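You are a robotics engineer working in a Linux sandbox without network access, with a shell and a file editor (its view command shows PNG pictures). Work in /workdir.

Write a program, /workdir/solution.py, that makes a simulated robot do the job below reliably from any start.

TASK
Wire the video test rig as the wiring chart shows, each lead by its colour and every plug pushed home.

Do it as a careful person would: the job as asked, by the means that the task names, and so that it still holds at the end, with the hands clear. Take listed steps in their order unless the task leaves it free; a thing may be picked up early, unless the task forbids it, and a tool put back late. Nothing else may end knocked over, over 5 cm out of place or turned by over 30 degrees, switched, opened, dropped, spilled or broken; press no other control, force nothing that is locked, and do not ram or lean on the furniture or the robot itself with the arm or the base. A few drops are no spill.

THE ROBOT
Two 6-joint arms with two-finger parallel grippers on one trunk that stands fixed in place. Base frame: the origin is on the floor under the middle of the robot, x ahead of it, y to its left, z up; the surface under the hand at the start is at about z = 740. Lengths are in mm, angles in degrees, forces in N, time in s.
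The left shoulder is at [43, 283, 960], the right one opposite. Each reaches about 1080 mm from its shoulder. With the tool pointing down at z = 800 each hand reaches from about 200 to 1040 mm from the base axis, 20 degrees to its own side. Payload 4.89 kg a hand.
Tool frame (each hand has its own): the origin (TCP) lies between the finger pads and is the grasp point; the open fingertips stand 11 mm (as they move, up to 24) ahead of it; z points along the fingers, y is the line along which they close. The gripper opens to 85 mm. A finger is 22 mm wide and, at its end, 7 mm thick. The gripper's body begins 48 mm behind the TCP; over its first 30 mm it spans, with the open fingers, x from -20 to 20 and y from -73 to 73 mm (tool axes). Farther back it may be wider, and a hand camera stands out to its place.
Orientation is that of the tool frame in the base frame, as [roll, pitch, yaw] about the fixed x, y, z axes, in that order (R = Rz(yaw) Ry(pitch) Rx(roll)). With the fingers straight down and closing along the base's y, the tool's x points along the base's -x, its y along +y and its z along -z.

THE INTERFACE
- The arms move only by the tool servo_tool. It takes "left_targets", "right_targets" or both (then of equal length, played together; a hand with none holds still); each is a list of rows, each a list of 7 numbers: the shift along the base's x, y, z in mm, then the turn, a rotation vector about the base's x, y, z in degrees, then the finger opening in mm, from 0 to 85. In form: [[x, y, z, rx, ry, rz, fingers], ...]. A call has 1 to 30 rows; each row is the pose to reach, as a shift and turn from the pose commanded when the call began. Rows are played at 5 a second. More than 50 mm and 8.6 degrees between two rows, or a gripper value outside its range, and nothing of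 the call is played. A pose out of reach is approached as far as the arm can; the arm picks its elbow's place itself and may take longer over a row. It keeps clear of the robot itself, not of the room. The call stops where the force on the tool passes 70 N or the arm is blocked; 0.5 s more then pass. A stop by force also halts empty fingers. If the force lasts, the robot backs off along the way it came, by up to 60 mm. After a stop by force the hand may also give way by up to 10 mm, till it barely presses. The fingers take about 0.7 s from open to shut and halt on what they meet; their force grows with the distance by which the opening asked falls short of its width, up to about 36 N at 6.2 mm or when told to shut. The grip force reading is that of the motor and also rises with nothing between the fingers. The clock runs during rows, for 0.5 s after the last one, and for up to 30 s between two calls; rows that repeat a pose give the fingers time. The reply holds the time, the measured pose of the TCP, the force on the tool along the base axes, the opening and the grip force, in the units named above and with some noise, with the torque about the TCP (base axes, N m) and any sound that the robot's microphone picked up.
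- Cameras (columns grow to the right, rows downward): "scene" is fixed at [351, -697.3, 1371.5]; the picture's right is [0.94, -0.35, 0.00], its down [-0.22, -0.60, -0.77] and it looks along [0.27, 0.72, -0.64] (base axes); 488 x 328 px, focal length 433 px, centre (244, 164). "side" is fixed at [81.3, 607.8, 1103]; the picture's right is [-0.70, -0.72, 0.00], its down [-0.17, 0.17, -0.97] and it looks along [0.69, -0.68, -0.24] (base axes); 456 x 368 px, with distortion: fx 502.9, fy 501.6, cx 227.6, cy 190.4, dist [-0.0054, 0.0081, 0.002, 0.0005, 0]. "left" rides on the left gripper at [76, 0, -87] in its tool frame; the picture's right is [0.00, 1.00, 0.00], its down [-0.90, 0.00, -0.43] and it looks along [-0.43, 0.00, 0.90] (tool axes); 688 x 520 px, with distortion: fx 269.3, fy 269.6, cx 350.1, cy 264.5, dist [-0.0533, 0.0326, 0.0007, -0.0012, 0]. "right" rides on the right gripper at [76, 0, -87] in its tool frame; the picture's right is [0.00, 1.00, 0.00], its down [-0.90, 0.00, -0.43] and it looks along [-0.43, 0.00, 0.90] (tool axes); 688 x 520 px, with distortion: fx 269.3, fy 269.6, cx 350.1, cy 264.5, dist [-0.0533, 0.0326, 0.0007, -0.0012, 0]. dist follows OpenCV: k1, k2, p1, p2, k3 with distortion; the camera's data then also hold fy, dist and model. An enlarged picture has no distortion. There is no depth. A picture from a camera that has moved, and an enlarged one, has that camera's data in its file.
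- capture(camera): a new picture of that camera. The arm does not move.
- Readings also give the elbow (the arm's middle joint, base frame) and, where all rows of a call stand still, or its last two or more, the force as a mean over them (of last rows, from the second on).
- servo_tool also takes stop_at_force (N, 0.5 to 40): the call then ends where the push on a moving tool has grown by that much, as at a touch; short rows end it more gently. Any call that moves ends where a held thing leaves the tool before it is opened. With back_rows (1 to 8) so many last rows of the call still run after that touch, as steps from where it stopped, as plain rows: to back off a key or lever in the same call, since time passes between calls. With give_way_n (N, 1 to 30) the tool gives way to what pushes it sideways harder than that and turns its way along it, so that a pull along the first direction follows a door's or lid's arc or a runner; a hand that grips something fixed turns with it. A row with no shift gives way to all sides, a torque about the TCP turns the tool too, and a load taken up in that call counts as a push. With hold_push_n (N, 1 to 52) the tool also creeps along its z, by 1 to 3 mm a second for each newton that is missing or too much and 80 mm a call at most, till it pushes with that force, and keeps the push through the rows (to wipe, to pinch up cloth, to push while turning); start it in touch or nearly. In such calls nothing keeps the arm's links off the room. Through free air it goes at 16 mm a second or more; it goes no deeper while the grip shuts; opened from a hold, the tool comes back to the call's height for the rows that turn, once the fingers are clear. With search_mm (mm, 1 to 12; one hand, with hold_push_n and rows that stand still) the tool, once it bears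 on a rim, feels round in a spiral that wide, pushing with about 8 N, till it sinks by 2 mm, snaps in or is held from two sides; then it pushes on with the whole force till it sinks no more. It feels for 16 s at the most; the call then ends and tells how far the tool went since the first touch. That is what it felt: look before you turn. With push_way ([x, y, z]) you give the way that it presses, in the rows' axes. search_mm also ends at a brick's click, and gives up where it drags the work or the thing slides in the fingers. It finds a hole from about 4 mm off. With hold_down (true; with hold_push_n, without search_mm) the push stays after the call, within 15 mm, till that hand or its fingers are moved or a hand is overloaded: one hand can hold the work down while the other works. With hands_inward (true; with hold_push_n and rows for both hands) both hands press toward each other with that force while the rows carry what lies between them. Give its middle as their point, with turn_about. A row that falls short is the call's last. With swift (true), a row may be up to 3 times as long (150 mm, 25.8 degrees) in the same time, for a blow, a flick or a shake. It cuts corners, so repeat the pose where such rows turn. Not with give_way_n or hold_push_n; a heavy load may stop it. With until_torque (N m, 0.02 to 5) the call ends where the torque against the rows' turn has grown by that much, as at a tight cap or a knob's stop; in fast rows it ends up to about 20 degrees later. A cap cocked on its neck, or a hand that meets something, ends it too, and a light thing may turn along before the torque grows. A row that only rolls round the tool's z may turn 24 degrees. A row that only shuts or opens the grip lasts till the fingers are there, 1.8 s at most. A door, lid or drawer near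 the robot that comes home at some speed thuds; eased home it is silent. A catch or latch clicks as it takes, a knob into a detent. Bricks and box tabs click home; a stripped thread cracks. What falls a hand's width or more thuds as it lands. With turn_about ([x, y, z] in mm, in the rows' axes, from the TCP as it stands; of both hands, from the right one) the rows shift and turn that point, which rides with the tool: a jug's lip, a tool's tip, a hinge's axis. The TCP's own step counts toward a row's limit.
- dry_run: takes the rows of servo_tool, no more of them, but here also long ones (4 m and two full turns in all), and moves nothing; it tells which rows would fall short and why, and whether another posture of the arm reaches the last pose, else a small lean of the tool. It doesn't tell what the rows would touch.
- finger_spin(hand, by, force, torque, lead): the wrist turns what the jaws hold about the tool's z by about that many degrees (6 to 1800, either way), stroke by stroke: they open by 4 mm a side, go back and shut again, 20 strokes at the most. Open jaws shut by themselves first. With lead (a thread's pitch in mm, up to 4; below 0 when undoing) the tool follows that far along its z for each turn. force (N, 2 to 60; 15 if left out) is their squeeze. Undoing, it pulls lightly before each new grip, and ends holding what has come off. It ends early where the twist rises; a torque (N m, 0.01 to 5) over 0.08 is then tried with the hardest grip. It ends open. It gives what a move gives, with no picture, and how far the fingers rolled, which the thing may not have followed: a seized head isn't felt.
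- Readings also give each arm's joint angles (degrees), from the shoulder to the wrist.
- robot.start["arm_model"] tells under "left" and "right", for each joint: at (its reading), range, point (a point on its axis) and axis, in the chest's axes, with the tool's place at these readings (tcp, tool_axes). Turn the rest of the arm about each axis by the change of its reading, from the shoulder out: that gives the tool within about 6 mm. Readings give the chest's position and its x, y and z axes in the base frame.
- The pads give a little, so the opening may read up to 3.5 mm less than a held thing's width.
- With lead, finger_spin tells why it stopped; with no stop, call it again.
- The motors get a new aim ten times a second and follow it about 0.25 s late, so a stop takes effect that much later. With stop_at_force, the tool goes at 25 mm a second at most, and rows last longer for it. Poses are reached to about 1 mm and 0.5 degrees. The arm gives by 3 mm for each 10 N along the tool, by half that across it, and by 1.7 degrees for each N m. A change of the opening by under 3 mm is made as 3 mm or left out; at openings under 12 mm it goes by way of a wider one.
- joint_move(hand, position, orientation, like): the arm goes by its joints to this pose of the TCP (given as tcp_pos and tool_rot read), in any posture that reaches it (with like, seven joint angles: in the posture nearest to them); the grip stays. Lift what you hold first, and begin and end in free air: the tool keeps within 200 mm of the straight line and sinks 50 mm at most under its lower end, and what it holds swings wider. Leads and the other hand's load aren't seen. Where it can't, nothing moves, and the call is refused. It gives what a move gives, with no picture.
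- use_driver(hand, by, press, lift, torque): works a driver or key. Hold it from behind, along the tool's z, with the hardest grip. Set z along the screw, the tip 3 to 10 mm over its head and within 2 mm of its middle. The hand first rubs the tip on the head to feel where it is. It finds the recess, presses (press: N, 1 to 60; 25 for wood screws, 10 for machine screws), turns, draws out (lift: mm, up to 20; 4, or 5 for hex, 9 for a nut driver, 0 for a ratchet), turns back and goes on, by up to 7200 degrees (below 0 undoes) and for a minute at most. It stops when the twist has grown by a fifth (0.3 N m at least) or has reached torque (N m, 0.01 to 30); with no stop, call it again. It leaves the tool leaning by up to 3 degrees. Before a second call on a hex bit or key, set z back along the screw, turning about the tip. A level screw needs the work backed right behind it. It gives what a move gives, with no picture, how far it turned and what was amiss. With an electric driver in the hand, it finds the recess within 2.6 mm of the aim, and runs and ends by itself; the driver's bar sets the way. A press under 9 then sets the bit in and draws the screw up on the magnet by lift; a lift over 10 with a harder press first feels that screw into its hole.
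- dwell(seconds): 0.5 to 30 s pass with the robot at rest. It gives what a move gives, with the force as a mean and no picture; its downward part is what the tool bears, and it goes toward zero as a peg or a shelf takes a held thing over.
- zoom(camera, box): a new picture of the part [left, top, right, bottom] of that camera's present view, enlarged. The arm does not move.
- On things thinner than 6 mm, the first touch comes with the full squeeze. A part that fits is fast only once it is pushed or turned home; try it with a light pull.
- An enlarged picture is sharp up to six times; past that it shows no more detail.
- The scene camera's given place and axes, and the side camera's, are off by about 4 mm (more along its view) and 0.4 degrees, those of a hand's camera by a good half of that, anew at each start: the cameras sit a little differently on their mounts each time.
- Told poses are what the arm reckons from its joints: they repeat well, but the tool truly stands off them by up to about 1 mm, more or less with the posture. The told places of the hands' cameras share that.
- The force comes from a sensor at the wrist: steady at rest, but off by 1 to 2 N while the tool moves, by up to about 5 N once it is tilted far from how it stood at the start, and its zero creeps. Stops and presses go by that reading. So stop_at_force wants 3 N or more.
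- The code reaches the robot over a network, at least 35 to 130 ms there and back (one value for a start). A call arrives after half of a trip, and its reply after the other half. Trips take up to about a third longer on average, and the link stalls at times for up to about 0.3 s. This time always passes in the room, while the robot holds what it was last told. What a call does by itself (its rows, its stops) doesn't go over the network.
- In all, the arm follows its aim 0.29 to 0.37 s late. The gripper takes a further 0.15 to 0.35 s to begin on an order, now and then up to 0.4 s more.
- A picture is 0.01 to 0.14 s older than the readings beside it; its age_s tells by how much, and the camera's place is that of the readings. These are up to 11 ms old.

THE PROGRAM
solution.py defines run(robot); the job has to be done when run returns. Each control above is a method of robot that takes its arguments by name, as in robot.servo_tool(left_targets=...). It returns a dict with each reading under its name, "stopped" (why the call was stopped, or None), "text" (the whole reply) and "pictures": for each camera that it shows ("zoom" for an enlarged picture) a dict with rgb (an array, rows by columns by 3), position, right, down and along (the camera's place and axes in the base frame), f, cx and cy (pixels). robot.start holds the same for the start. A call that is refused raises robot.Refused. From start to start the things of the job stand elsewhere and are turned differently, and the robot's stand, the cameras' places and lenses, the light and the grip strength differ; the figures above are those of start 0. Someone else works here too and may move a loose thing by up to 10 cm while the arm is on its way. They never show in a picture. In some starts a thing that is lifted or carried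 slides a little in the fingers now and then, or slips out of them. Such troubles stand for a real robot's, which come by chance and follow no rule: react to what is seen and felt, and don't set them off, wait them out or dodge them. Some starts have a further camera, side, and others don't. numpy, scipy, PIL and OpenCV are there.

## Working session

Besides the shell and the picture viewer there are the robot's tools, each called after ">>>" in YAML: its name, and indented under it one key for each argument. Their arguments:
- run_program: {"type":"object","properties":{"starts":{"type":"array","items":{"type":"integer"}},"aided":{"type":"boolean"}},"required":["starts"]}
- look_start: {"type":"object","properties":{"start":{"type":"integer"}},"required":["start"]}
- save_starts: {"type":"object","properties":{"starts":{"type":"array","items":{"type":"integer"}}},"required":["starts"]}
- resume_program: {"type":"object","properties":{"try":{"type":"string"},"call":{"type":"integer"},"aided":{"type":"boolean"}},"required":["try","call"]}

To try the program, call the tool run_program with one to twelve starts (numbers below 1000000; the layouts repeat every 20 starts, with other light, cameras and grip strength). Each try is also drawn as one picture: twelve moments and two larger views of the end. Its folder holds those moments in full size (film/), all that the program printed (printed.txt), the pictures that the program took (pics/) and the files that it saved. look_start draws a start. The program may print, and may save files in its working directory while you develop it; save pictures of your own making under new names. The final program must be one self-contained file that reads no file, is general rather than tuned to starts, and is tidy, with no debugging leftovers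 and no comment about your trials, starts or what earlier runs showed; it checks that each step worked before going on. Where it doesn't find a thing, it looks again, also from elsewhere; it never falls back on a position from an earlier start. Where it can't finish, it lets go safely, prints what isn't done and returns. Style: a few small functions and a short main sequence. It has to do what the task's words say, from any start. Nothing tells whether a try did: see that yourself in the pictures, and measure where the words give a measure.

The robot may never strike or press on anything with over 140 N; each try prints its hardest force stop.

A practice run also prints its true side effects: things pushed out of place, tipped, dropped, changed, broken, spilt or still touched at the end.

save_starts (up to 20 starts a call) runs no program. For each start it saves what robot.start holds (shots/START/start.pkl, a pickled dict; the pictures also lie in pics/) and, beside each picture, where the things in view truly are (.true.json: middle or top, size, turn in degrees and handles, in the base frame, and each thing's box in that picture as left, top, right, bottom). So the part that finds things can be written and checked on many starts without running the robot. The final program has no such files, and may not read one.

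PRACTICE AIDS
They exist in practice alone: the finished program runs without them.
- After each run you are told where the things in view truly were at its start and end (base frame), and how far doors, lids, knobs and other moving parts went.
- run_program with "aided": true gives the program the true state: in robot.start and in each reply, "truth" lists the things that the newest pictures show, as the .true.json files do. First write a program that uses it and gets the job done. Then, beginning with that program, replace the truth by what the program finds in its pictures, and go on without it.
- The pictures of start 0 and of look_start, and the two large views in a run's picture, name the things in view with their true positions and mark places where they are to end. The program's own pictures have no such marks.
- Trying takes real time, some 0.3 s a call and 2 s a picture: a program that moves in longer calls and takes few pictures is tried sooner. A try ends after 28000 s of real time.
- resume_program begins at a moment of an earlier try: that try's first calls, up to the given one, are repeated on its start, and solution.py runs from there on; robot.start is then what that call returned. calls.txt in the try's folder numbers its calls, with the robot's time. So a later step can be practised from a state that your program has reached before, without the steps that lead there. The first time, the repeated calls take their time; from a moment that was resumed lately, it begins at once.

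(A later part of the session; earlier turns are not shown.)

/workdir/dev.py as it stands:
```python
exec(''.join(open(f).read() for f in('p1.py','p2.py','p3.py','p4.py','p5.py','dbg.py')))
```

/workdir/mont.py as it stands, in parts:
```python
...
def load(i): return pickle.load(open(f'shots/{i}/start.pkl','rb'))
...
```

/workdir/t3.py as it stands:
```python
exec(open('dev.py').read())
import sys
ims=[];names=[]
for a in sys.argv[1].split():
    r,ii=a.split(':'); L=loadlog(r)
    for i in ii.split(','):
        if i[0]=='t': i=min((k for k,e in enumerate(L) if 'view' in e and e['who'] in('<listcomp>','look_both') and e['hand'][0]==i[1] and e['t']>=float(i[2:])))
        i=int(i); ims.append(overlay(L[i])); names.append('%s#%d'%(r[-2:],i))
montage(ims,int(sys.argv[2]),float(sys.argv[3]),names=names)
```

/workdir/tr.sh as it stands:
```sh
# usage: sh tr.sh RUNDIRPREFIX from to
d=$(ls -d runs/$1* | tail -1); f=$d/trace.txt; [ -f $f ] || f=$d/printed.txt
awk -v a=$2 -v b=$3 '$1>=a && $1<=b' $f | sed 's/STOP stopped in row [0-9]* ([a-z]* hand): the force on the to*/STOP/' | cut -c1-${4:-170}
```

>>> run_program:
  starts: [240,241,242,243,244,245,246,250]
  aided: true

```text
start 240: the program ran to its end; ended at 1542 s after 668 calls; force stops 0; side effects: none; picture: runs/037_start240/film.png
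truly, at the start (base frame, mm): video lead middle [742.0, 48.0, 753.0]; jack plug middle [742.0, 280.0, 756.0], turned -59.0 degrees; jack plug middle [742.0, -184.0, 756.0], turned -20.0 degrees; audio lead middle [711.0, -98.0, 753.0]; jack plug middle [711.0, 134.0, 756.0], turned -62.0 degrees; jack plug middle [711.0, -330.0, 756.0], turned -53.0 degrees; video lead middle [680.0, 36.0, 753.0]; jack plug middle [680.0, 268.0, 756.0], turned -62.0 degrees; jack plug middle [680.0, -196.0, 756.0], turned -53.0 degrees; video lead middle [649.0, -84.0, 753.0]; jack plug middle [649.0, 148.0, 756.0], turned -63.0 degrees; jack plug middle [649.0, -316.0, 756.0], turned -32.0 degrees; audio lead middle [618.0, 54.0, 753.0]; jack plug middle [618.0, 286.0, 756.0], turned -40.0 degrees; jack plug middle [618.0, -178.0, 756.0], turned -24.0 degrees; video lead middle [587.0, -96.0, 753.0]
truly, at the end (base frame, mm): video lead middle [667.0, -31.0, 765.0]; jack plug middle [771.0, 42.0, 792.0], turned 68.0 degrees; jack plug middle [768.0, -124.0, 792.0], turned -89.0 degrees; audio lead middle [650.0, 191.0, 769.0]; jack plug middle [771.0, 241.0, 792.0], turned 73.0 degrees; jack plug middle [771.0, 138.0, 792.0], turned 101.0 degrees; video lead middle [650.0, -255.0, 770.0]; jack plug middle [770.0, -200.0, 792.0], turned -37.0 degrees; jack plug middle [771.0, -310.0, 792.0], turned -105.0 degrees; video lead middle [678.0, -14.0, 775.0]; jack plug middle [770.0, 106.0, 792.0], turned 90.0 degrees; jack plug middle [769.0, -156.0, 792.0], turned -102.0 degrees; audio lead middle [650.0, 231.0, 772.0]; jack plug middle [771.0, 285.0, 792.0], turned 110.0 degrees; jack plug middle [771.0, 170.0, 792.0], turned -23.0 degrees; video lead middle [648.0, -19.0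, 770.0]
snapped 13 max gap 9.9
Not done: one green plug is not home in its socket.

start 241: the program ran to its end; ended at 1391 s after 575 calls; force stops 0; side effects: none; picture: runs/037_start241/film.png
truly, at the start (base frame, mm): video lead middle [735.0, -7.0, 753.0]; jack plug middle [736.0, 225.0, 756.0], turned -68.0 degrees; jack plug middle [735.0, -239.0, 756.0], turned -14.0 degrees; audio lead middle [704.0, -152.0, 753.0]; jack plug middle [705.0, 79.0, 756.0], turned -70.0 degrees; jack plug middle [703.0, -385.0, 756.0], turned -48.0 degrees; video lead middle [673.0, -18.0, 753.0]; jack plug middle [674.0, 214.0, 756.0], turned -70.0 degrees; jack plug middle [673.0, -250.0, 756.0], turned -48.0 degrees; video lead middle [642.0, -138.0, 753.0]; jack plug middle [643.0, 94.0, 756.0], turned -67.0 degrees; jack plug middle [641.0, -370.0, 756.0], turned -25.0 degrees; audio lead middle [611.0, 0.0, 753.0]; jack plug middle [612.0, 232.0, 756.0], turned -39.0 degrees; jack plug middle [611.0, -232.0, 756.0], turned -19.0 degrees; video lead middle [580.0, -150.0, 753.0]
truly, at the end (base frame, mm): video lead middle [645.0, -94.0, 769.0]; jack plug middle [764.0, -12.0, 792.0], turned 41.0 degrees; jack plug middle [763.0, -177.0, 792.0], turned 105.0 degrees; audio lead middle [644.0, 134.0, 773.0]; jack plug middle [764.0, 186.0, 792.0], turned 90.0 degrees; jack plug middle [764.0, 83.0, 792.0], turned 93.0 degrees; video lead middle [642.0, -307.0, 770.0]; jack plug middle [763.0, -253.0, 792.0], turned -88.0 degrees; jack plug middle [763.0, -365.0, 792.0], turned 120.0 degrees; video lead middle [656.0, -78.0, 777.0]; jack plug middle [764.0, 51.0, 792.0], turned 71.0 degrees; jack plug middle [763.0, -209.0, 792.0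], turned 108.0 degrees; audio lead middle [643.0, 174.0, 773.0]; jack plug middle [765.0, 230.0, 792.0], turned 131.0 degrees; jack plug middle [764.0, 115.0, 792.0], turned 38.0 degrees; video lead middle [643.0, -76.0, 770.0]
snapped 14 max gap 3.9

start 242: the program ran to its end; ended at 1284 s after 518 calls; force stops 0; side effects: none; picture: runs/037_start242/film.png
truly, at the start (base frame, mm): video lead middle [679.0, 102.0, 753.0]; jack plug middle [678.0, 334.0, 756.0], turned -68.0 degrees; jack plug middle [680.0, -130.0, 756.0], turned -14.0 degrees; audio lead middle [649.0, -44.0, 753.0]; jack plug middle [648.0, 188.0, 756.0], turned -69.0 degrees; jack plug middle [649.0, -276.0, 756.0], turned -47.0 degrees; video lead middle [617.0, 90.0, 753.0]; jack plug middle [616.0, 322.0, 756.0], turned -69.0 degrees; jack plug middle [618.0, -142.0, 756.0], turned -47.0 degrees; video lead middle [586.0, -30.0, 753.0]; jack plug middle [586.0, 202.0, 756.0], turned -66.0 degrees; jack plug middle [587.0, -262.0, 756.0], turned -25.0 degrees; audio lead middle [555.0, 108.0, 753.0]; jack plug middle [554.0, 340.0, 756.0], turned -39.0 degrees; jack plug middle [556.0, -124.0, 756.0], turned -18.0 degrees; video lead middle [525.0, -42.0, 753.0]
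truly, at the end (base frame, mm): video lead middle [589.0, 15.0, 769.0]; jack plug middle [707.0, 97.0, 792.0], turned -39.0 degrees; jack plug middle [708.0, -68.0, 792.0], turned 151.0 degrees; audio lead middle [586.0, 240.0, 773.0]; jack plug middle [707.0, 295.0, 792.0], turned 90.0 degrees; jack plug middle [707.0, 192.0, 792.0], turned 91.0 degrees; video lead middle [588.0, -199.0, 770.0]; jack plug middle [708.0, -144.0, 792.0], turned 41.0 degrees; jack plug middle [709.0, -256.0, 792.0], turned -126.0 degrees; video lead middle [601.0, 29.0, 777.0]; jack plug middle [707.0, 160.0, 792.0], turned -30.0 degrees; jack plug middle [708.0, -100.0, 792.0], turned 137.0 degrees; audio lead middle [585.0, 283.0, 773.0]; jack plug middle [707.0, 339.0, 792.0], turned -125.0 degrees; jack plug middle [707.0, 225.0, 792.0], turned 22.0 degrees; video lead middle [587.0, 33.0, 770.0]
snapped 14 max gap 3.1

start 243: the program ran to its end; ended at 1191 s after 508 calls; force stops 0; side effects: none; picture: runs/037_start243/film.png
truly, at the start (base frame, mm): video lead middle [692.0, 198.0, 753.0]; jack plug middle [692.0, 430.0, 756.0], turned -59.0 degrees; jack plug middle [692.0, -34.0, 756.0], turned -20.0 degrees; audio lead middle [661.0, 52.0, 753.0]; jack plug middle [661.0, 284.0, 756.0], turned -62.0 degrees; jack plug middle [661.0, -180.0, 756.0], turned -53.0 degrees; video lead middle [630.0, 186.0, 753.0]; jack plug middle [630.0, 418.0, 756.0], turned -62.0 degrees; jack plug middle [630.0, -46.0, 756.0], turned -53.0 degrees; video lead middle [599.0, 66.0, 753.0]; jack plug middle [599.0, 298.0, 756.0], turned -63.0 degrees; jack plug middle [599.0, -166.0, 756.0], turned -32.0 degrees; audio lead middle [568.0, 204.0, 753.0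]; jack plug middle [568.0, 436.0, 756.0], turned -40.0 degrees; jack plug middle [568.0, -28.0, 756.0], turned -24.0 degrees; video lead middle [537.0, 54.0, 753.0]
truly, at the end (base frame, mm): video lead middle [602.0, 111.0, 770.0]; jack plug middle [720.0, 192.0, 792.0], turned 77.0 degrees; jack plug middle [720.0, 28.0, 792.0], turned 102.0 degrees; audio lead middle [600.0, 339.0, 774.0]; jack plug middle [721.0, 391.0, 792.0], turned 90.0 degrees; jack plug middle [720.0, 288.0, 792.0], turned 91.0 degrees; video lead middle [600.0, -103.0, 770.0]; jack plug middle [720.0, -48.0, 792.0], turned 76.0 degrees; jack plug middle [720.0, -160.0, 792.0], turned 123.0 degrees; video lead middle [613.0, 125.0, 777.0]; jack plug middle [720.0, 256.0, 792.0], turned 54.0 degrees; jack plug middle [720.0, -4.0, 792.0], turned 107.0 degrees; audio lead middle [599.0, 380.0, 773.0]; jack plug middle [720.0, 435.0, 792.0], turned -170.0 degrees; jack plug middle [720.0, 320.0, 792.0], turned -88.0 degrees; video lead middle [599.0, 132.0, 771.0]
snapped 14 max gap 4.3

start 244: the program ran to its end; ended at 1211 s after 522 calls; force stops 0; side effects: none; picture: runs/037_start244/film.png
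truly, at the start (base frame, mm): video lead middle [787.0, 141.0, 753.0]; jack plug middle [785.0, 373.0, 756.0], turned -67.0 degrees; jack plug middle [788.0, -91.0, 756.0], turned -14.0 degrees; audio lead middle [756.0, -5.0, 753.0]; jack plug middle [755.0, 227.0, 756.0], turned -69.0 degrees; jack plug middle [758.0, -237.0, 756.0], turned -47.0 degrees; video lead middle [725.0, 129.0, 753.0]; jack plug middle [723.0, 361.0, 756.0], turned -69.0 degrees; jack plug middle [726.0, -103.0, 756.0], turned -47.0 degrees; video lead middle [694.0, 8.0, 753.0]; jack plug middle [693.0, 240.0, 756.0], turned -66.0 degrees; jack plug middle [696.0, -224.0, 756.0], turned -25.0 degrees; audio lead middle [663.0, 146.0, 753.0]; jack plug middle [661.0, 378.0, 756.0], turned -39.0 degrees; jack plug middle [664.0, -86.0, 756.0], turned -18.0 degrees; video lead middle [632.0, -4.0, 753.0]
truly, at the end (base frame, mm): video lead middle [697.0, 53.0, 770.0]; jack plug middle [815.0, 136.0, 792.0], turned 51.0 degrees; jack plug middle [816.0, -29.0, 792.0], turned 109.0 degrees; audio lead middle [694.0, 284.0, 770.0]; jack plug middle [814.0, 334.0, 792.0], turned 77.0 degrees; jack plug middle [815.0, 232.0, 792.0], turned -91.0 degrees; video lead middle [696.0, -160.0, 770.0]; jack plug middle [816.0, -105.0, 792.0], turned 71.0 degrees; jack plug middle [817.0, -217.0, 792.0], turned 152.0 degrees; video lead middle [708.0, 66.0, 778.0]; jack plug middle [815.0, 200.0, 792.0], turned -19.0 degrees; jack plug middle [816.0, -61.0, 792.0], turned -130.0 degrees; audio lead middle [692.0, 325.0, 772.0]; jack plug middle [813.0, 378.0, 792.0], turned -129.0 degrees; jack plug middle [814.0, 264.0, 792.0], turned -88.0 degrees; video lead middle [694.0, 74.0, 771.0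]
snapped 14 max gap 0.5

start 245: the program ran to its end; ended at 1162 s after 517 calls; force stops 0; side effects: none; picture: runs/037_start245/film.png
truly, at the start (base frame, mm): video lead middle [692.0, 148.0, 753.0]; jack plug middle [692.0, 380.0, 756.0], turned -59.0 degrees; jack plug middle [692.0, -84.0, 756.0], turned -20.0 degrees; audio lead middle [661.0, 2.0, 753.0]; jack plug middle [661.0, 234.0, 756.0], turned -62.0 degrees; jack plug middle [661.0, -230.0, 756.0], turned -53.0 degrees; video lead middle [630.0, 136.0, 753.0]; jack plug middle [630.0, 368.0, 756.0], turned -62.0 degrees; jack plug middle [630.0, -96.0, 756.0], turned -53.0 degrees; video lead middle [599.0, 16.0, 753.0]; jack plug middle [599.0, 248.0, 756.0], turned -63.0 degrees; jack plug middle [599.0, -216.0, 756.0], turned -32.0 degrees; audio lead middle [568.0, 154.0, 753.0]; jack plug middle [568.0, 386.0, 756.0], turned -40.0 degrees; jack plug middle [568.0, -78.0, 756.0], turned -24.0 degrees; video lead middle [537.0, 4.0, 753.0]
truly, at the end (base frame, mm): video lead middle [602.0, 61.0, 770.0]; jack plug middle [720.0, 142.0, 792.0], turned 67.0 degrees; jack plug middle [720.0, -22.0, 792.0], turned 154.0 degrees; audio lead middle [600.0, 291.0, 770.0]; jack plug middle [720.0, 341.0, 792.0], turned 64.0 degrees; jack plug middle [720.0, 238.0, 791.0], turned 159.0 degrees; video lead middle [600.0, -153.0, 770.0]; jack plug middle [720.0, -98.0, 792.0], turned 22.0 degrees; jack plug middle [720.0, -210.0, 792.0], turned 105.0 degrees; video lead middle [613.0, 75.0, 778.0]; jack plug middle [720.0, 206.0, 792.0], turned 70.0 degrees; jack plug middle [720.0, -54.0, 792.0], turned -153.0 degrees; audio lead middle [587.0, 301.0, 764.0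]; jack plug middle [720.0, 385.0, 792.0], turned 162.0 degrees; jack plug middle [690.0, 206.0, 756.0], turned -81.0 degrees; video lead middle [599.0, 82.0, 771.0]
snapped 13 max gap inf
Not done: one white plug is not home in its socket.

start 246: the program ran to its end; ended at 1609 s after 694 calls; force stops 0; side effects: none; picture: runs/037_start246/film.png
truly, at the start (base frame, mm): video lead middle [677.0, -7.0, 753.0]; jack plug middle [679.0, 225.0, 756.0], turned -68.0 degrees; jack plug middle [676.0, -238.0, 756.0], turned -14.0 degrees; audio lead middle [645.0, -152.0, 753.0]; jack plug middle [647.0, 80.0, 756.0], turned -70.0 degrees; jack plug middle [644.0, -384.0, 756.0], turned -48.0 degrees; video lead middle [615.0, -18.0, 753.0]; jack plug middle [617.0, 214.0, 756.0], turned -70.0 degrees; jack plug middle [614.0, -250.0, 756.0], turned -48.0 degrees; video lead middle [583.0, -138.0, 753.0]; jack plug middle [585.0, 94.0, 756.0], turned -67.0 degrees; jack plug middle [582.0, -370.0, 756.0], turned -25.0 degrees; audio lead middle [554.0, 0.0, 753.0]; jack plug middle [555.0, 232.0, 756.0], turned -40.0 degrees; jack plug middle [552.0, -232.0, 756.0], turned -19.0 degrees; video lead middle [521.0, -149.0, 753.0]
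truly, at the end (base frame, mm): video lead middle [581.0, -94.0, 769.0]; jack plug middle [703.0, -16.0, 792.0], turned 68.0 degrees; jack plug middle [699.0, -172.0, 792.0], turned 173.0 degrees; audio lead middle [585.0, 136.0, 768.0]; jack plug middle [707.0, 187.0, 792.0], turned 81.0 degrees; jack plug middle [704.0, 80.0, 792.0], turned -124.0 degrees; video lead middle [538.0, -55.0, 765.0]; jack plug middle [632.0, -242.0, 758.0], turned 131.0 degrees; jack plug middle [611.0, 66.0, 758.0], turned -99.0 degrees; video lead middle [592.0, -86.0, 777.0]; jack plug middle [703.0, 47.0, 792.0], turned 79.0 degrees; jack plug middle [696.0, -203.0, 792.0], turned -104.0 degrees; audio lead middle [593.0, 145.0, 773.0]; jack plug middle [707.0, 231.0, 792.0], turned 1.0 degrees; jack plug middle [704.0, 111.0, 792.0], turned -90.0 degrees; video lead middle [582.0, -77.0, 771.0]
snapped 12 max gap inf
Not done: one red plug is not home in its socket.
Not done: one purple plug is not home in its socket.
Not done: one purple plug is not home in its socket.

start 250: the program ran to its end; ended at 1051 s after 451 calls; force stops 0; side effects: none; picture: runs/037_start250/film.png
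truly, at the start (base frame, mm): video lead middle [703.0, 68.0, 753.0]; jack plug middle [542.0, 235.0, 756.0], turned -24.0 degrees; jack plug middle [863.0, -100.0, 756.0], turned 30.0 degrees; audio lead middle [781.0, -59.0, 753.0]; jack plug middle [620.0, 108.0, 756.0], turned -26.0 degrees; jack plug middle [942.0, -226.0, 756.0], turned -4.0 degrees; video lead middle [666.0, 16.0, 753.0]; jack plug middle [505.0, 183.0, 756.0], turned -26.0 degrees; jack plug middle [827.0, -151.0, 756.0], turned -4.0 degrees; video lead middle [727.0, -92.0, 753.0]; jack plug middle [566.0, 75.0, 756.0], turned -23.0 degrees; jack plug middle [888.0, -259.0, 756.0], turned 19.0 degrees; audio lead middle [609.0, -14.0, 753.0]; jack plug middle [448.0, 153.0, 756.0], turned 5.0 degrees; jack plug middle [770.0, -181.0, 756.0], turned 25.0 degrees; video lead middle [690.0, -144.0, 753.0]
truly, at the end (base frame, mm): video lead middle [698.0, -58.0, 770.0]; jack plug middle [727.0, 83.0, 792.0], turned 90.0 degrees; jack plug middle [841.0, -36.0, 792.0], turned 141.0 degrees; audio lead middle [539.0, 104.0, 771.0]; jack plug middle [589.0, 227.0, 792.0], turned -46.0 degrees; jack plug middle [661.0, 152.0, 792.0], turned -123.0 degrees; video lead middle [844.0, -213.0, 770.0]; jack plug middle [894.0, -90.0, 792.0], turned -45.0 degrees; jack plug middle [971.0, -171.0, 792.0], turned 157.0 degrees; video lead middle [696.0, -40.0, 778.0]; jack plug middle [683.0, 129.0, 792.0], turned 105.0 degrees; jack plug middle [863.0, -59.0, 792.0], turned -85.0 degrees; audio lead middle [510.0, 135.0, 771.0]; jack plug middle [559.0, 258.0, 792.0], turned 71.0 degrees; jack plug middle [638.0, 176.0, 792.0], turned 19.0 degrees; video lead middle [682.0, -45.0, 771.0]
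snapped 14 max gap 2.3
```

```bash
cd /workdir && python stats4.py 037 520 | cut -c1-520
```

```text
037_start240
    286 green: T286 * F(r,insert0 0.5) !insert T398 @-26,-97,8/2 pull !carry T463 @-36,-96,14/6 pull !carry moved(-6,-0) T513 @-42,-88,18/11 !insert moved(5,2) T604 @-14,-81,7/1 !pick T650 @-10,-73,17/1 !pick T695 @-10,-74,20/0 !pick T739 @-14,-75,19/2 !pick
    780 red: T780 * F(l,insert0 0.6) !insert T902 @-19,139,6/24 *
    978 orange: T978 * F(r,insert0 0.9) !insert T1104 @-31,146,6/26 *
    1185 purple: T1185 F(r,carry3 0.5) !carry T1295 @-98,294,6/80 @-116,-188,7/-74 * *
037_start241
    43 blue: T43 * F(l,line_up0 0.6) !insert T169 @-25,66,5/-6 *
    242 yellow: T242 F(l,carry3 0.1) !carry T348 @-148,154,7/74 @-194,-328,6/-92 SLIP !carry T445 @-150,149,7/72 @-194,-330,6/-94 * *
    693 red: T693 F(r,line_up0 0.7) !insert * T803 @-29,-155,6/-20 *
    876 orange: T876 F(r,carry3 0.4) !carry T994 @-84,158,7/72 * T1074 @-103,-10,8/-53 *
037_start242
    45 blue: T45 F(l,carry3 0.8) !carry T168 @-33,119,6/12 @-55,-185,8/-52 * *
    645 orange: T645 F(r,carry3 0.1) !carry T766 @-84,159,7/78 * T847 @-110,8,7/-42 *
    1045 white: T1045 F(l,carry3 0.4) !carry T1155 @-120,286,6/65 @-165,-180,7/-73 * *
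037_start243
    172 yellow: T172 F(r,insert0 0.7) !insert * T288 @-28,-73,7/-9 *
    362 green: T362 F(l,line_up1 0.9) !insert * T478 @-28,90,7/8 *
    671 orange: T671 F(r,carry3 0.3) !carry T790 @-80,158,8/69 * T870 @-104,-8,8/-53 *
037_start244
    44 blue: T44 * F(l,line_up0 0.8) !insert moved(6,3) T175 @-30,59,6/-5 *
    248 yellow: T248 F(r,insert0 0.7) !insert * T365 @-24,-78,13/-6 *
    443 green: T443 F(l,line_up0 1.0) !insert * T558 @-26,89,6/5 *
    638 red: T638 * F(l,insert0 0.7) !insert T752 @-20,140,6/24 *
037_start245
    176 yellow: T176 F(r,insert0 0.8) !insert * T293 @-28,-75,4/-8 *
    732 purple: T732 * F(l,line_up0 0.9) !insert T856 @-30,-188,6/-22 *
    936 white: T936 * F(r,insert0 0.9) !insert T1057 !pick T1071 !pick T1086 !pick T1101 !pick T1115 !pick T1129 !pick T1143 !pick
037_start246
    645 purple: T645 SLIP !carry T730 @-92,301,6/66 @-148,-169,7/-78 !pick T820 @-84,298,9/18 F(r,line_up0 0.6) !insert T928 @-135,-37,6/37 @-12,-285,10/20 pull !carry T1023 @-138,-38,6/38 @-11,-284,9/20 SLIP !pick T1111 @-141,-40,6/36 @-11,-284,10/32 pull !carry T1208 @-146,-38,6/40 @-11,-279,8/33 pull !carry T1312 @-149,-41,5/40 @-11,-282,8/26 pull !carry
    1398 white: T1398 * F(r,line_up4 0.7) !insert moved(-9,-6) T1534 @-100,190,8/27 *
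037_start250
    180 yellow: T180 F(r,line_up0 0.5) !insert * T297 @-24,-67,5/-10 *
    600 orange: T600 F(l,insert0 0.9) !insert * T726 @-25,282,8/18 *
```

```bash
cd /workdir && sh tr.sh 037_start240 395 745 170 | grep -v "again\|take$"; echo; sh tr.sh 037_start245 1035 1087 170
```

```text
  396   -> insert False
  416 pick green right
  417    #194,196 plug green c0.46 a[ 2.1  0.  -0.8] at [-26.4 -96.6   7.5]
  417    plan [-56.3   0. ] [ 0. 25.] clear 26.7 cords -1.9 | [-33.9   0.4] [ 0. 14.] clear 3.8 cords -11.0 |
  438    set_down r [-83.8 -98.7  33.2] F[-0.9  0.5  3.8] g22.0 STOP
  440    draw_out r [-84.6 -99.3  33. ] F[-0.4 -0.8  3.9] g2.2 
  442    draw_out r [-95.6 -99.   33.9] F[ 2.8 -0.1  3.6] g2.2 
  444    draw_out r [-95.1 -98.8  34.9] F[0.1 0.9 2. ] g21.6 
  444    FLANKED
  448    close_on r [-63.2 -97.2  32.7] F[-4.5  0.3  2. ] g22.0 
  449    set_down r [-62.2 -97.1  31.9] F[-2.6  0.2  3.8] g22.0 STOP
  450    close_on r [-60.9 -97.8  31.3] F[-6.5  1.   6.1] g22.0 
  452    close_on r [-60.2 -99.5  31.8] F[-6.6 -4.8  7. ] g13.0 
  452 carry False
  454    carry r [-60.8 -97.3  41.2] F[-3.6  1.3 -2. ] g13.0 STOP
  454 put_down
  458    set_down r [-60.  -98.7  57.3] F[-1.9  0.2  4.6] g13.0 STOP
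  462   -> carry False
  477 pick green right
  478    #221,223 plug green c0.45 a[6.5 0.1 5.7] at [-36.3 -96.5  14. ]
  478    plan [-24.4   0. ] [ 0. 25.] clear 6.7 cords 0.8 | [-24.2   0.3] [ 0. 14.] clear 5.9 cords -1.6 |
  499    set_down r [-61.6 -98.8  26.6] F[-0.7  0.2  1.6] g21.6 STOP
  501    close_on r [-61.7 -98.9  26.8] F[-0.8  0.   1.9] g13.0 
  501 carry False
  504    carry r [-61.7 -98.6  58.4] F[-3.2  1.5 -1.7] g13.0 STOP
  504 put_down
  506    put_down r [-61.1 -97.9  55.2] F[-0.4  0.3 10.4] g13.0 
  508    set_down r [-61.1 -97.9  56.1] F[-0.3 -0.4  6.1] g13.0 STOP
  512   -> carry False
  527 pick green right
  528    #242,244 plug green c0.42 a[11.4 -0.1  5.9] at [-41.9 -88.5  17.5]
  528    plan [-54.4   0. ] [ 0. 25.] clear 34.3 cords -0.8 | [-21.3   0. ] [ 0. 14.] clear 4.4 cords -10.7 |
  551    set_down r [-94.5 -98.9  26.7] F[-0.7  0.3  1.7] g21.6 STOP
  551    FLANKED
  554    close_on r [-65.2 -92.6  31.6] F[-2.8  0.7  1. ] g21.6 
  556    set_down r [-64.  -92.5  30.7] F[-2.7  0.4  2.7] g21.6 STOP
  557    close_on r [-64.3 -93.3  36.1] F[-2.9  1.3  0.2] g21.6 
  559    close_on r [-64.4 -93.5  36. ] F[-1.  -1.1  1.1] g13.7 
  559 carry False
  573 insert right green
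  576    #257 held green c0.28 d[11.1 -0.1  2.4] a[ 0.  -0.  15.8]
  576    #258 ring c0.39 d[-0.8 -0.5  0.6] at [ -6.  -78.5  42.9]
  584    enter r tip [ 8.1 -0.1 -0.3] F[-1.   0.6  0.6] g13.7 STOP
  587    press_home r tip [12.2  1.3  0.1] F[-3.5  1.3  2.1] g13.7 STOP
  590    rock r tip [12.   1.2 -0.9] F[-17.    1.    5.7] g13.7 
  593    rock r tip [12.7  1.1  0.2] F[-19.7   0.3   3.2] g13.7 
  597    MOVE SHORT in press_home {'right': array([ 6.9, -0.6,  0.9])}
  602   -> insert False
  617 pick green right
  619    #279,281 plug green c0.45 a[ 1.   0.1 -7.6] at [-13.7 -81.4   7.2]
  619    plan [-54.4   0. ] [ 0. 25.] clear 9.8 cords -0.3 | [-49.8   0.5] [ 0. 20.] clear 4.2 cords -3.8 |
  640    set_down r [-65.2 -82.6  29.4] F[-0.9  0.1  2.2] g22.0 STOP
  642    draw_out r [-64.  -81.7  29.9] F[1.1 5.5 5.6] g3.2 
  643    draw_out r [-64.6 -80.5  29.9] F[0.4 3.2 1.5] g3.2 STOP
  644    draw_out r [-64.4 -83.   29.4] F[ 0.1 -1.   2.4] g22.0 
  648   -> pick None
  663 pick green right
  664    #298,300 plug green c0.43 a[ 1.3  0.  -3.3] at [ -9.7 -73.2  17.2]
  664    plan [-54.4   0. ] [ 0. 25.] clear 6.5 cords -8.5 | [-51.2   0.7] [ 0. 14.] clear 5.5 cords -11.0 |
  686    set_down r [-61.7 -74.   33.3] F[-0.8 -0.3  2.6] g22.0 
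  688    draw_out r [-61.6 -74.8  33.1] F[-0.2 -0.5  2.4] g6.5 
  689    draw_out r [-62.7 -75.3  33.4] F[-3.5 -1.6  2.9] g6.5 STOP
  691    draw_out r [-61.6 -74.6  32.9] F[-1.   0.1  1.7] g22.0 
  694   -> pick None
  709 pick green right
  710    #317,319 plug green c0.47 a[ 0.5  0.  -2.2] at [-10.4 -74.1  19.9]
  710    plan [-16.3  -2.5] [ 6. 14.] clear -0.2 cords 1.6 | [-51.2   0.3] [ 0. 14.] clear 4.8 cords -10.9 |
  729    set_down r [-26.1 -77.7  42.3] F[-0.5  0.   0.9] g21.6 STOP
  731    draw_out r [-26.2 -76.7  42.8] F[2.2 3.3 1.1] g14.0 
  732    draw_out r [-29.4 -77.4  43.1] F[-5.4 -0.1  2.4] g13.7 STOP
  734    draw_out r [-29.4 -78.6  42.7] F[-0.8 -2.   0.9] g21.6 
  737   -> pick None

 1038 insert right white
 1039    FAULT drop right insert 0 0.9 [-53.6 167.  140.7]
 1047 put_down
 1054   -> insert False
 1057    again white [1.4 0.5 0. ]
 1057 take
 1069 pick white left
 1069   -> pick None
 1071    again white [ 0. -0.  0.]
 1071 take
 1083 pick white left
 1083   -> pick None
 1086    again white [ 0. -0.  0.]
 1086 take
```

```bash
cd /workdir && sh tr.sh 037_start246 815 1215 190 | grep -v "again\|take$"
```

```text
  840    MOVE SHORT in take {'right': array([ -7. , -29.1,   5.1])}
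  840 pick purple right
  841    #351,353 plug purple c0.56 a[17.6 -0.1 -5.2] at [-84.4 298.1   8.9]
  841    plan [-21.3   0. ] [ 0. 14.] clear 32.7 cords 2.5 | [-21.3   0. ] [ 0. 14.] clear 32.7 cords 2.5 |
  858    set_down r [-103.3  292.1   25.1] F[-0.1  0.2  1.2] g22.0 STOP
  860    close_on r [-103.4  292.2   25.3] F[-0.5  0.2  1.5] g12.8 
  860 carry True
  901 insert right purple
  904    FAULT drop right line_up 0 0.6 [ -52.1 -296.2   92.6]
  909 put_down
  916   -> insert False
  941 pick purple left
  942    #383,385 plug purple c0.41 a[37.2  0.  -0.4] at [-135.1  -36.6    5.5]
  942    plan [3.1 0. ] [ 0. 14.] clear 50.5 cords 2.3 | [-21.9   0. ] [ 0. 14.] clear 61.1 cords -11.0 |
  962    set_down l [-132.5  -34.6   26.2] F[ 0.4  0.2 -0.1] g21.6 STOP
  964    close_on l [-152.6  -50.    26.1] F[ 1.2  1.1 -0.6] g22.0 
  966    set_down l [-152.3  -49.9   25.8] F[ 0.9  0.4 -0.2] g22.0 STOP
  967    close_on l [-152.3  -50.    26.1] F[ 0.9 -0.7 -0.1] g13.2 
  967 pick purple right
  969    #392,394 plug purple c0.46 a[19.6  0.   9. ] at [ -12.1 -285.2    9.6]
  969    plan [-21.9   0. ] [ 0. 14.] clear 4.8 cords 99.0 | [-21.9   0. ] [ 0. 14.] clear 4.8 cords 99.0 |
  988    set_down r [ -33.6 -293.1   30.6] F[-0.3  1.  -0.2] g22.0 STOP
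  990    close_on r [ -33.6 -293.1   30.5] F[ 0.2  0.5 -0.2] g13.2 
  990 carry True
  996    carry l [-162.7  -58.1  119.3] F[ 3.8  1.1 -3.1] g13.2 r [ -81.3 -284.8  126.8] F[0.  0.5 0.3] g13.2 STOP
  996 put_down
 1003    set_down l [-151.5  -49.2   26.4] F[ 0.3 -0.9  0. ] g13.2 STOP
 1010    set_down r [ -33.3 -293.2   34.4] F[-0.7  0.  -0.3] g13.2 STOP
 1013   -> carry False
 1034 pick purple left
 1036    #419,421 plug purple c0.45 a[37.8  0.  -0.2] at [-138.5  -38.2    5.5]
 1036    plan [-1.9  0. ] [ 0. 14.] clear 58.2 cords 2.5 | [-21.9   0. ] [ 0. 14.] clear 62.5 cords -7.1 |
 1055    set_down l [-140.3  -39.1   26. ] F[ 0.7 -0.5  0.3] g22.0 STOP
 1057    close_on l [-155.5  -51.7   26.2] F[ 1.1  0.4 -0.2] g22.0 
 1058    set_down l [-155.4  -51.7   26. ] F[1.2 0.1 0.1] g22.0 STOP
 1060    close_on l [-155.5  -51.8   26.2] F[ 0.8 -1.3 -0.2] g13.2 
 1060 pick purple right
 1062    #428,430 plug purple c0.52 a[19.8  0.  11.4] at [ -11.4 -284.2    9.1]
 1062    plan [-21.9   0. ] [ 0. 14.] clear 4.2 cords 99.0 | [-21.9   0. ] [ 0. 14.] clear 4.2 cords 99.0 |
 1080    set_down r [ -33.9 -292.5   32.4] F[-0.6  0.5  0. ] g21.6 STOP
 1082    close_on r [ -33.1 -293.8   37.5] F[ 0.1 -0.2  3. ] g0.0 STOP! stopped in row 2 (right hand): the held thing left the tool; the commanded 
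 1086   -> pick None
 1091    take l [-154.5  -50.8  138.4] F[ 4.1  0.3 -3.8] g12.8 STOP
 1091 put_down
 1098    set_down l [-155.   -51.    26.1] F[ 0.6 -0.1 -0.2] g12.8 STOP
 1122 pick purple left
 1124    #453,455 plug purple c0.40 a[36.5  0.  -1. ] at [-141.1  -39.5    6. ]
 1124    plan [8.1 0. ] [ 0. 14.] clear 52.8 cords 2.5 | [-21.9   0. ] [ 0. 14.] clear 66.2 cords -10.0 |
 1143    set_down l [-134.7  -34.5   25.8] F[ 1.1 -0.2  1. ] g21.6 STOP
 1146    close_on l [-158.7  -52.8   26.3] F[ 1.7  0.5 -1. ] g21.6 
 1147    set_down l [-158.2  -52.5   25.9] F[ 2.  -0.5  0.1] g21.6 STOP
 1149    close_on l [-158.2  -52.7   26.1] F[ 1.8 -1.1  0.5] g13.2 
 1149 pick purple right
 1150    #462,464 plug purple c0.54 a[32.4 -0.2 10.2] at [ -10.9 -283.7    9.5]
 1150    plan [-26.3   0. ] [ 0. 25.] clear 4.2 cords 99.0 | [-27.1   3.1] [-3. 20.] clear 4.2 cords 99.0 |
 1171    set_down r [ -32.8 -297.8   26.2] F[-0.3  0.5  0. ] g22.0 STOP
 1172    close_on r [ -35.  -296.4   27.7] F[0.1 0.2 0.4] g22.0 
 1174    set_down r [ -34.8 -296.    26.9] F[0.  0.8 1. ] g22.0 STOP
 1175    close_on r [ -35.  -296.2   27.5] F[-0.7  0.5  2.5] g12.8 
 1175 carry True
 1182    carry l [-165.7  -61.9  116.5] F[ 4.7  0.3 -2.3] g12.8 r [ -76.2 -286.9  119.4] F[-0.6  1.1  1. ] g12.8 STOP
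 1182 put_down
 1188    set_down l [-157.8  -52.5   26.1] F[ 1.3 -1.5 -0.2] g12.8 STOP
 1195    set_down r [ -34.5 -295.6   33.7] F[-0.5  0.2 -0.3] g12.8 STOP
 1198   -> carry False
```

```bash
cd /workdir && sh tr.sh 037_start246 645 841 190 | grep -v "again\|take$"; python - <<'E'
import pickle
for r,a,b in (('037_start246',715,842),('037_start245',1055,1070)):
    L=pickle.load(open(f'runs/{r}/log.pkl','rb'))
    print([(i,e['who'][:4],e['hand'][0],round(e['t'])) for i,e in enumerate(L) if e.get('jpg') is not None and a<e['t']<b])
E
```

```text
  645 wire purple
  652 pick purple left
  653    #280,282 plug purple c0.49 a[84.9 -0.1  2. ] at [-100.1  293.8    6.5]
  653    plan [-21.9   0. ] [ 0. 14.] clear 15.2 cords 1.6 | [-21.9   0. ] [ 0. 14.] clear 15.2 cords 1.6 |
  673    set_down l [-101.4  272.5   25.7] F[ 1.  -0.6 -0.4] g21.6 STOP
  674    close_on l [-101.5  272.4   26. ] F[ 0.1 -0.5  0.4] g13.2 
  674 pick purple right
  676    #287,289 plug purple c0.56 a[-90.4   0.    0.8] at [-101.  -197.6    6. ]
  676    plan [-21.9   0. ] [ 0. 14.] clear 10.0 cords 99.0 | [-21.9   0. ] [ 0. 14.] clear 10.0 cords 99.0 |
  696    set_down r [-101.2 -176.5   25.8] F[-0.2  0.   1. ] g22.0 STOP
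  697    close_on r [-101.2 -176.4   26.1] F[-0.6 -0.1  1.2] g12.8 
  697 carry True
  705    carry l [-153.1  266.5  152.2] F[ 0.2 -0.5 -1.8] g12.8 r [-152.4 -171.3  152.5] F[-0.6  0.5  0.7] g0.0 STOP! stopped in row 4 (right hand): the held thing left the tool; the command
  705 put_down
  711    set_down l [-101.   273.1   26.3] F[ 0.4 -0.3 -0.6] g12.8 STOP
  718   -> carry False
  742 pick purple left
  744    #313,315 plug purple c0.56 a[65.7  0.1 -0. ] at [-92.1 300.9   6.2]
  744    plan [-21.9   0. ] [ 0. 14.] clear 22.4 cords 4.3 | [-21.9   0. ] [ 0. 14.] clear 22.4 cords 4.3 |
  763    set_down l [-100.5  280.9   25.9] F[0.5 0.  0.5] g21.6 STOP
  765    close_on l [-100.5  280.8   26.3] F[ 0.7 -0.3  0.8] g13.2 
  765 pick purple right
  767    #320,322 plug purple c0.54 a[-77.8   0.   -0.6] at [-148.5 -169.3    6.6]
  767    plan [-21.9   0. ] [ 0. 14.] clear 71.4 cords -3.7 | [-21.9   0. ] [ 0. 14.] clear 71.4 cords -3.7 |
  785    set_down r [-153.1 -145.    36.4] F[-0.5  0.6  1.7] g22.0 STOP
  788   -> pick None
  797    take l [-101.1  280.9  236.1] F[ 1.  -0.2 -1.8] g12.8 
  797 put_down
  804    set_down l [-100.5  281.7   26.3] F[ 0.7 -0.2 -0.6] g12.8 STOP
  808    let_go l [-111.5  256.8  133. ] F[ 0.6 -0.2 -1.5] g18.8  heard: thud
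  840    MOVE SHORT in take {'right': array([ -7. , -29.1,   5.1])}
  840 pick purple right
  841    #351,353 plug purple c0.56 a[17.6 -0.1 -5.2] at [-84.4 298.1   8.9]
  841    plan [-21.3   0. ] [ 0. 14.] clear 32.7 cords 2.5 | [-21.3   0. ] [ 0. 14.] clear 32.7 cords 2.5 |
[(304, 'look', 'l', 722), (305, 'look', 'r', 722), (307, 'look', 'l', 730), (308, 'look', 'r', 730), (310, 'look', 'l', 739), (311, 'look', 'r', 739), (313, 'loca', 'l', 742), (315, 'loca', 'l', 744), (320, 'loca', 'r', 765), (322, 'loca', 'r', 767), (335, 'look', 'l', 811), (336, 'look', 'r', 811), (338, 'look', 'l', 820), (339, 'look', 'r', 820), (341, 'look', 'l', 829), (342, 'look', 'r', 829), (344, 'look', 'l', 831), (345, 'look', 'r', 831), (347, 'look', 'l', 833), (348, 'look', 'r', 833), (351, 'loca', 'r', 840), (353, 'loca', 'r', 841)]
[(431, 'look', 'l', 1057), (432, 'look', 'r', 1057), (434, 'look', 'l', 1066), (435, 'look', 'r', 1066), (438, 'loca', 'l', 1069)]
```

```bash
cd /workdir && python t3.py "037_start246:320,322,341,342,345,348 037_start245:434,435,438" 3 0.62
```

```text
(no output)
```

View /workdir/v/a.png

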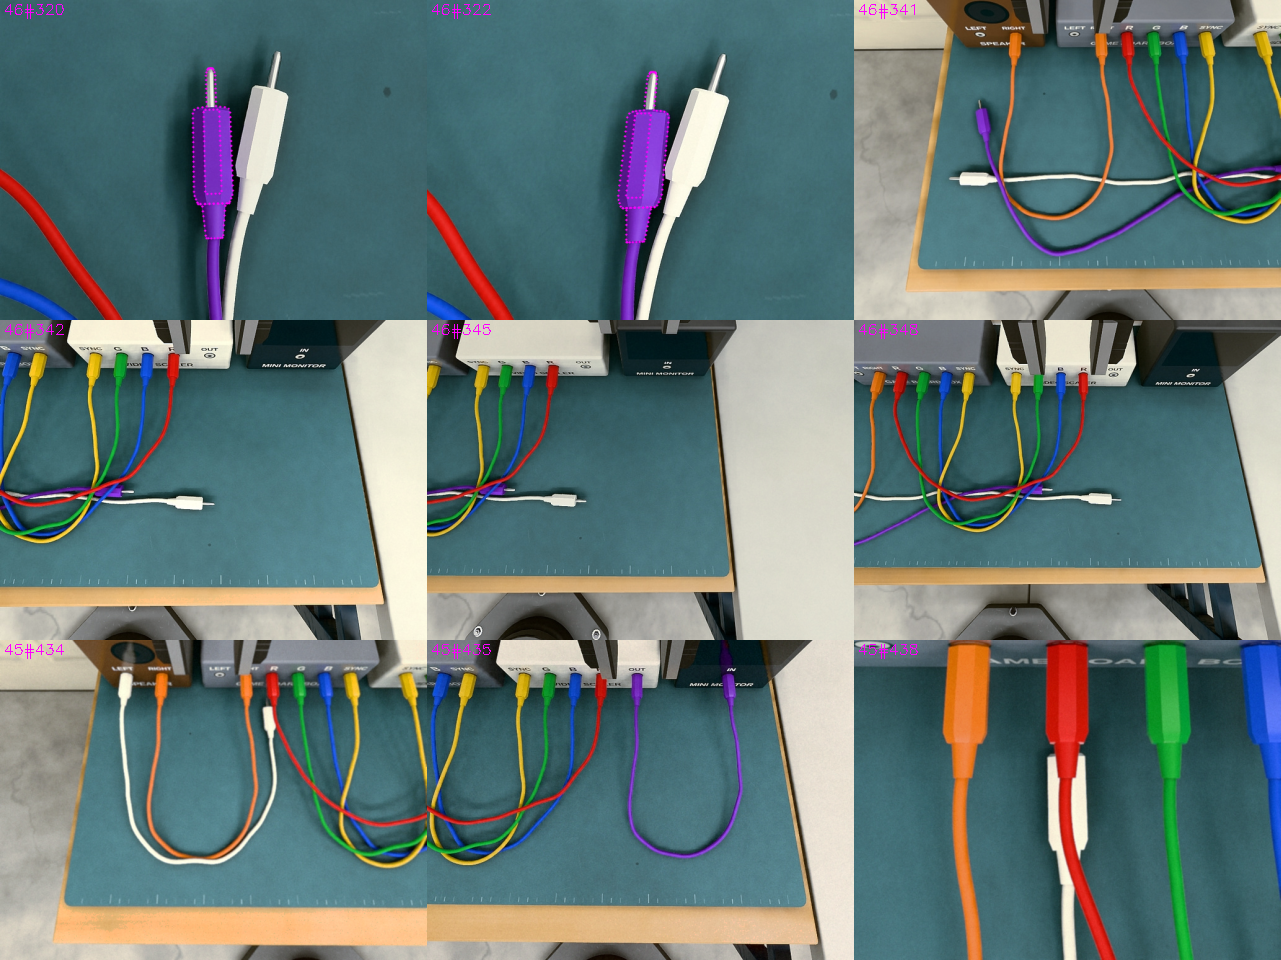

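```bash
cd /workdir && python - <<'E'
import glob,re,collections
rows=[]
for r in sorted(glob.glob('runs/0[123]*')):
    try: T=open(r+'/trace.txt').read().split('\n')
    except: continue
    col=None
    for i,l in enumerate(T):
        w=l.split()
        if len(w)>2 and w[1]=='wire': col=w[2]
        if 'held thing left' in l and 'FAULT drop' not in ' '.join(T[max(0,i-3):i]) and w[1] not in('close_on','let_go','draw_out','set_down','press_home','_m'):
            h=re.search(r'\((left|right) hand',l); h=h.group(1)[0] if h else '?'
            m=re.search(r' %s \[([^\]]*)\]'%h,l)
            rows.append((r[5:],col,w[1],h,[round(float(x)) for x in m.group(1).split()] if m else None))
print(len(rows),len(glob.glob('runs/0[123]*/trace.txt')))
print(collections.Counter(r[2] for r in rows))
print(sorted((r[4][2] if r[4] else -1) for r in rows))
print([(r[0],r[1],r[2],r[4]) for r in rows if not r[4] or r[4][2]>105 or r[2]!='carry'])
E
```

```text
24 115
Counter({'carry': 23, 'put_down': 1})
[49, 50, 57, 58, 67, 67, 68, 74, 77, 80, 82, 86, 87, 90, 93, 99, 116, 124, 124, 125, 129, 134, 137, 152]
[('016_start43', 'orange', 'carry', [-141, -308, 116]), ('034_start201', 'orange', 'put_down', [-92, 142, 87]), ('034_start201', 'white', 'carry', [-174, 284, 125]), ('034_start213', 'purple', 'carry', [-132, -167, 124]), ('035_start224', 'orange', 'carry', [-193, -162, 129]), ('035_start224', 'purple', 'carry', [-139, -169, 134]), ('035_start226', 'orange', 'carry', [-166, 108, 137]), ('035_start234', 'purple', 'carry', [-132, -165, 124]), ('037_start246', 'purple', 'carry', [-152, -171, 152])]
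```

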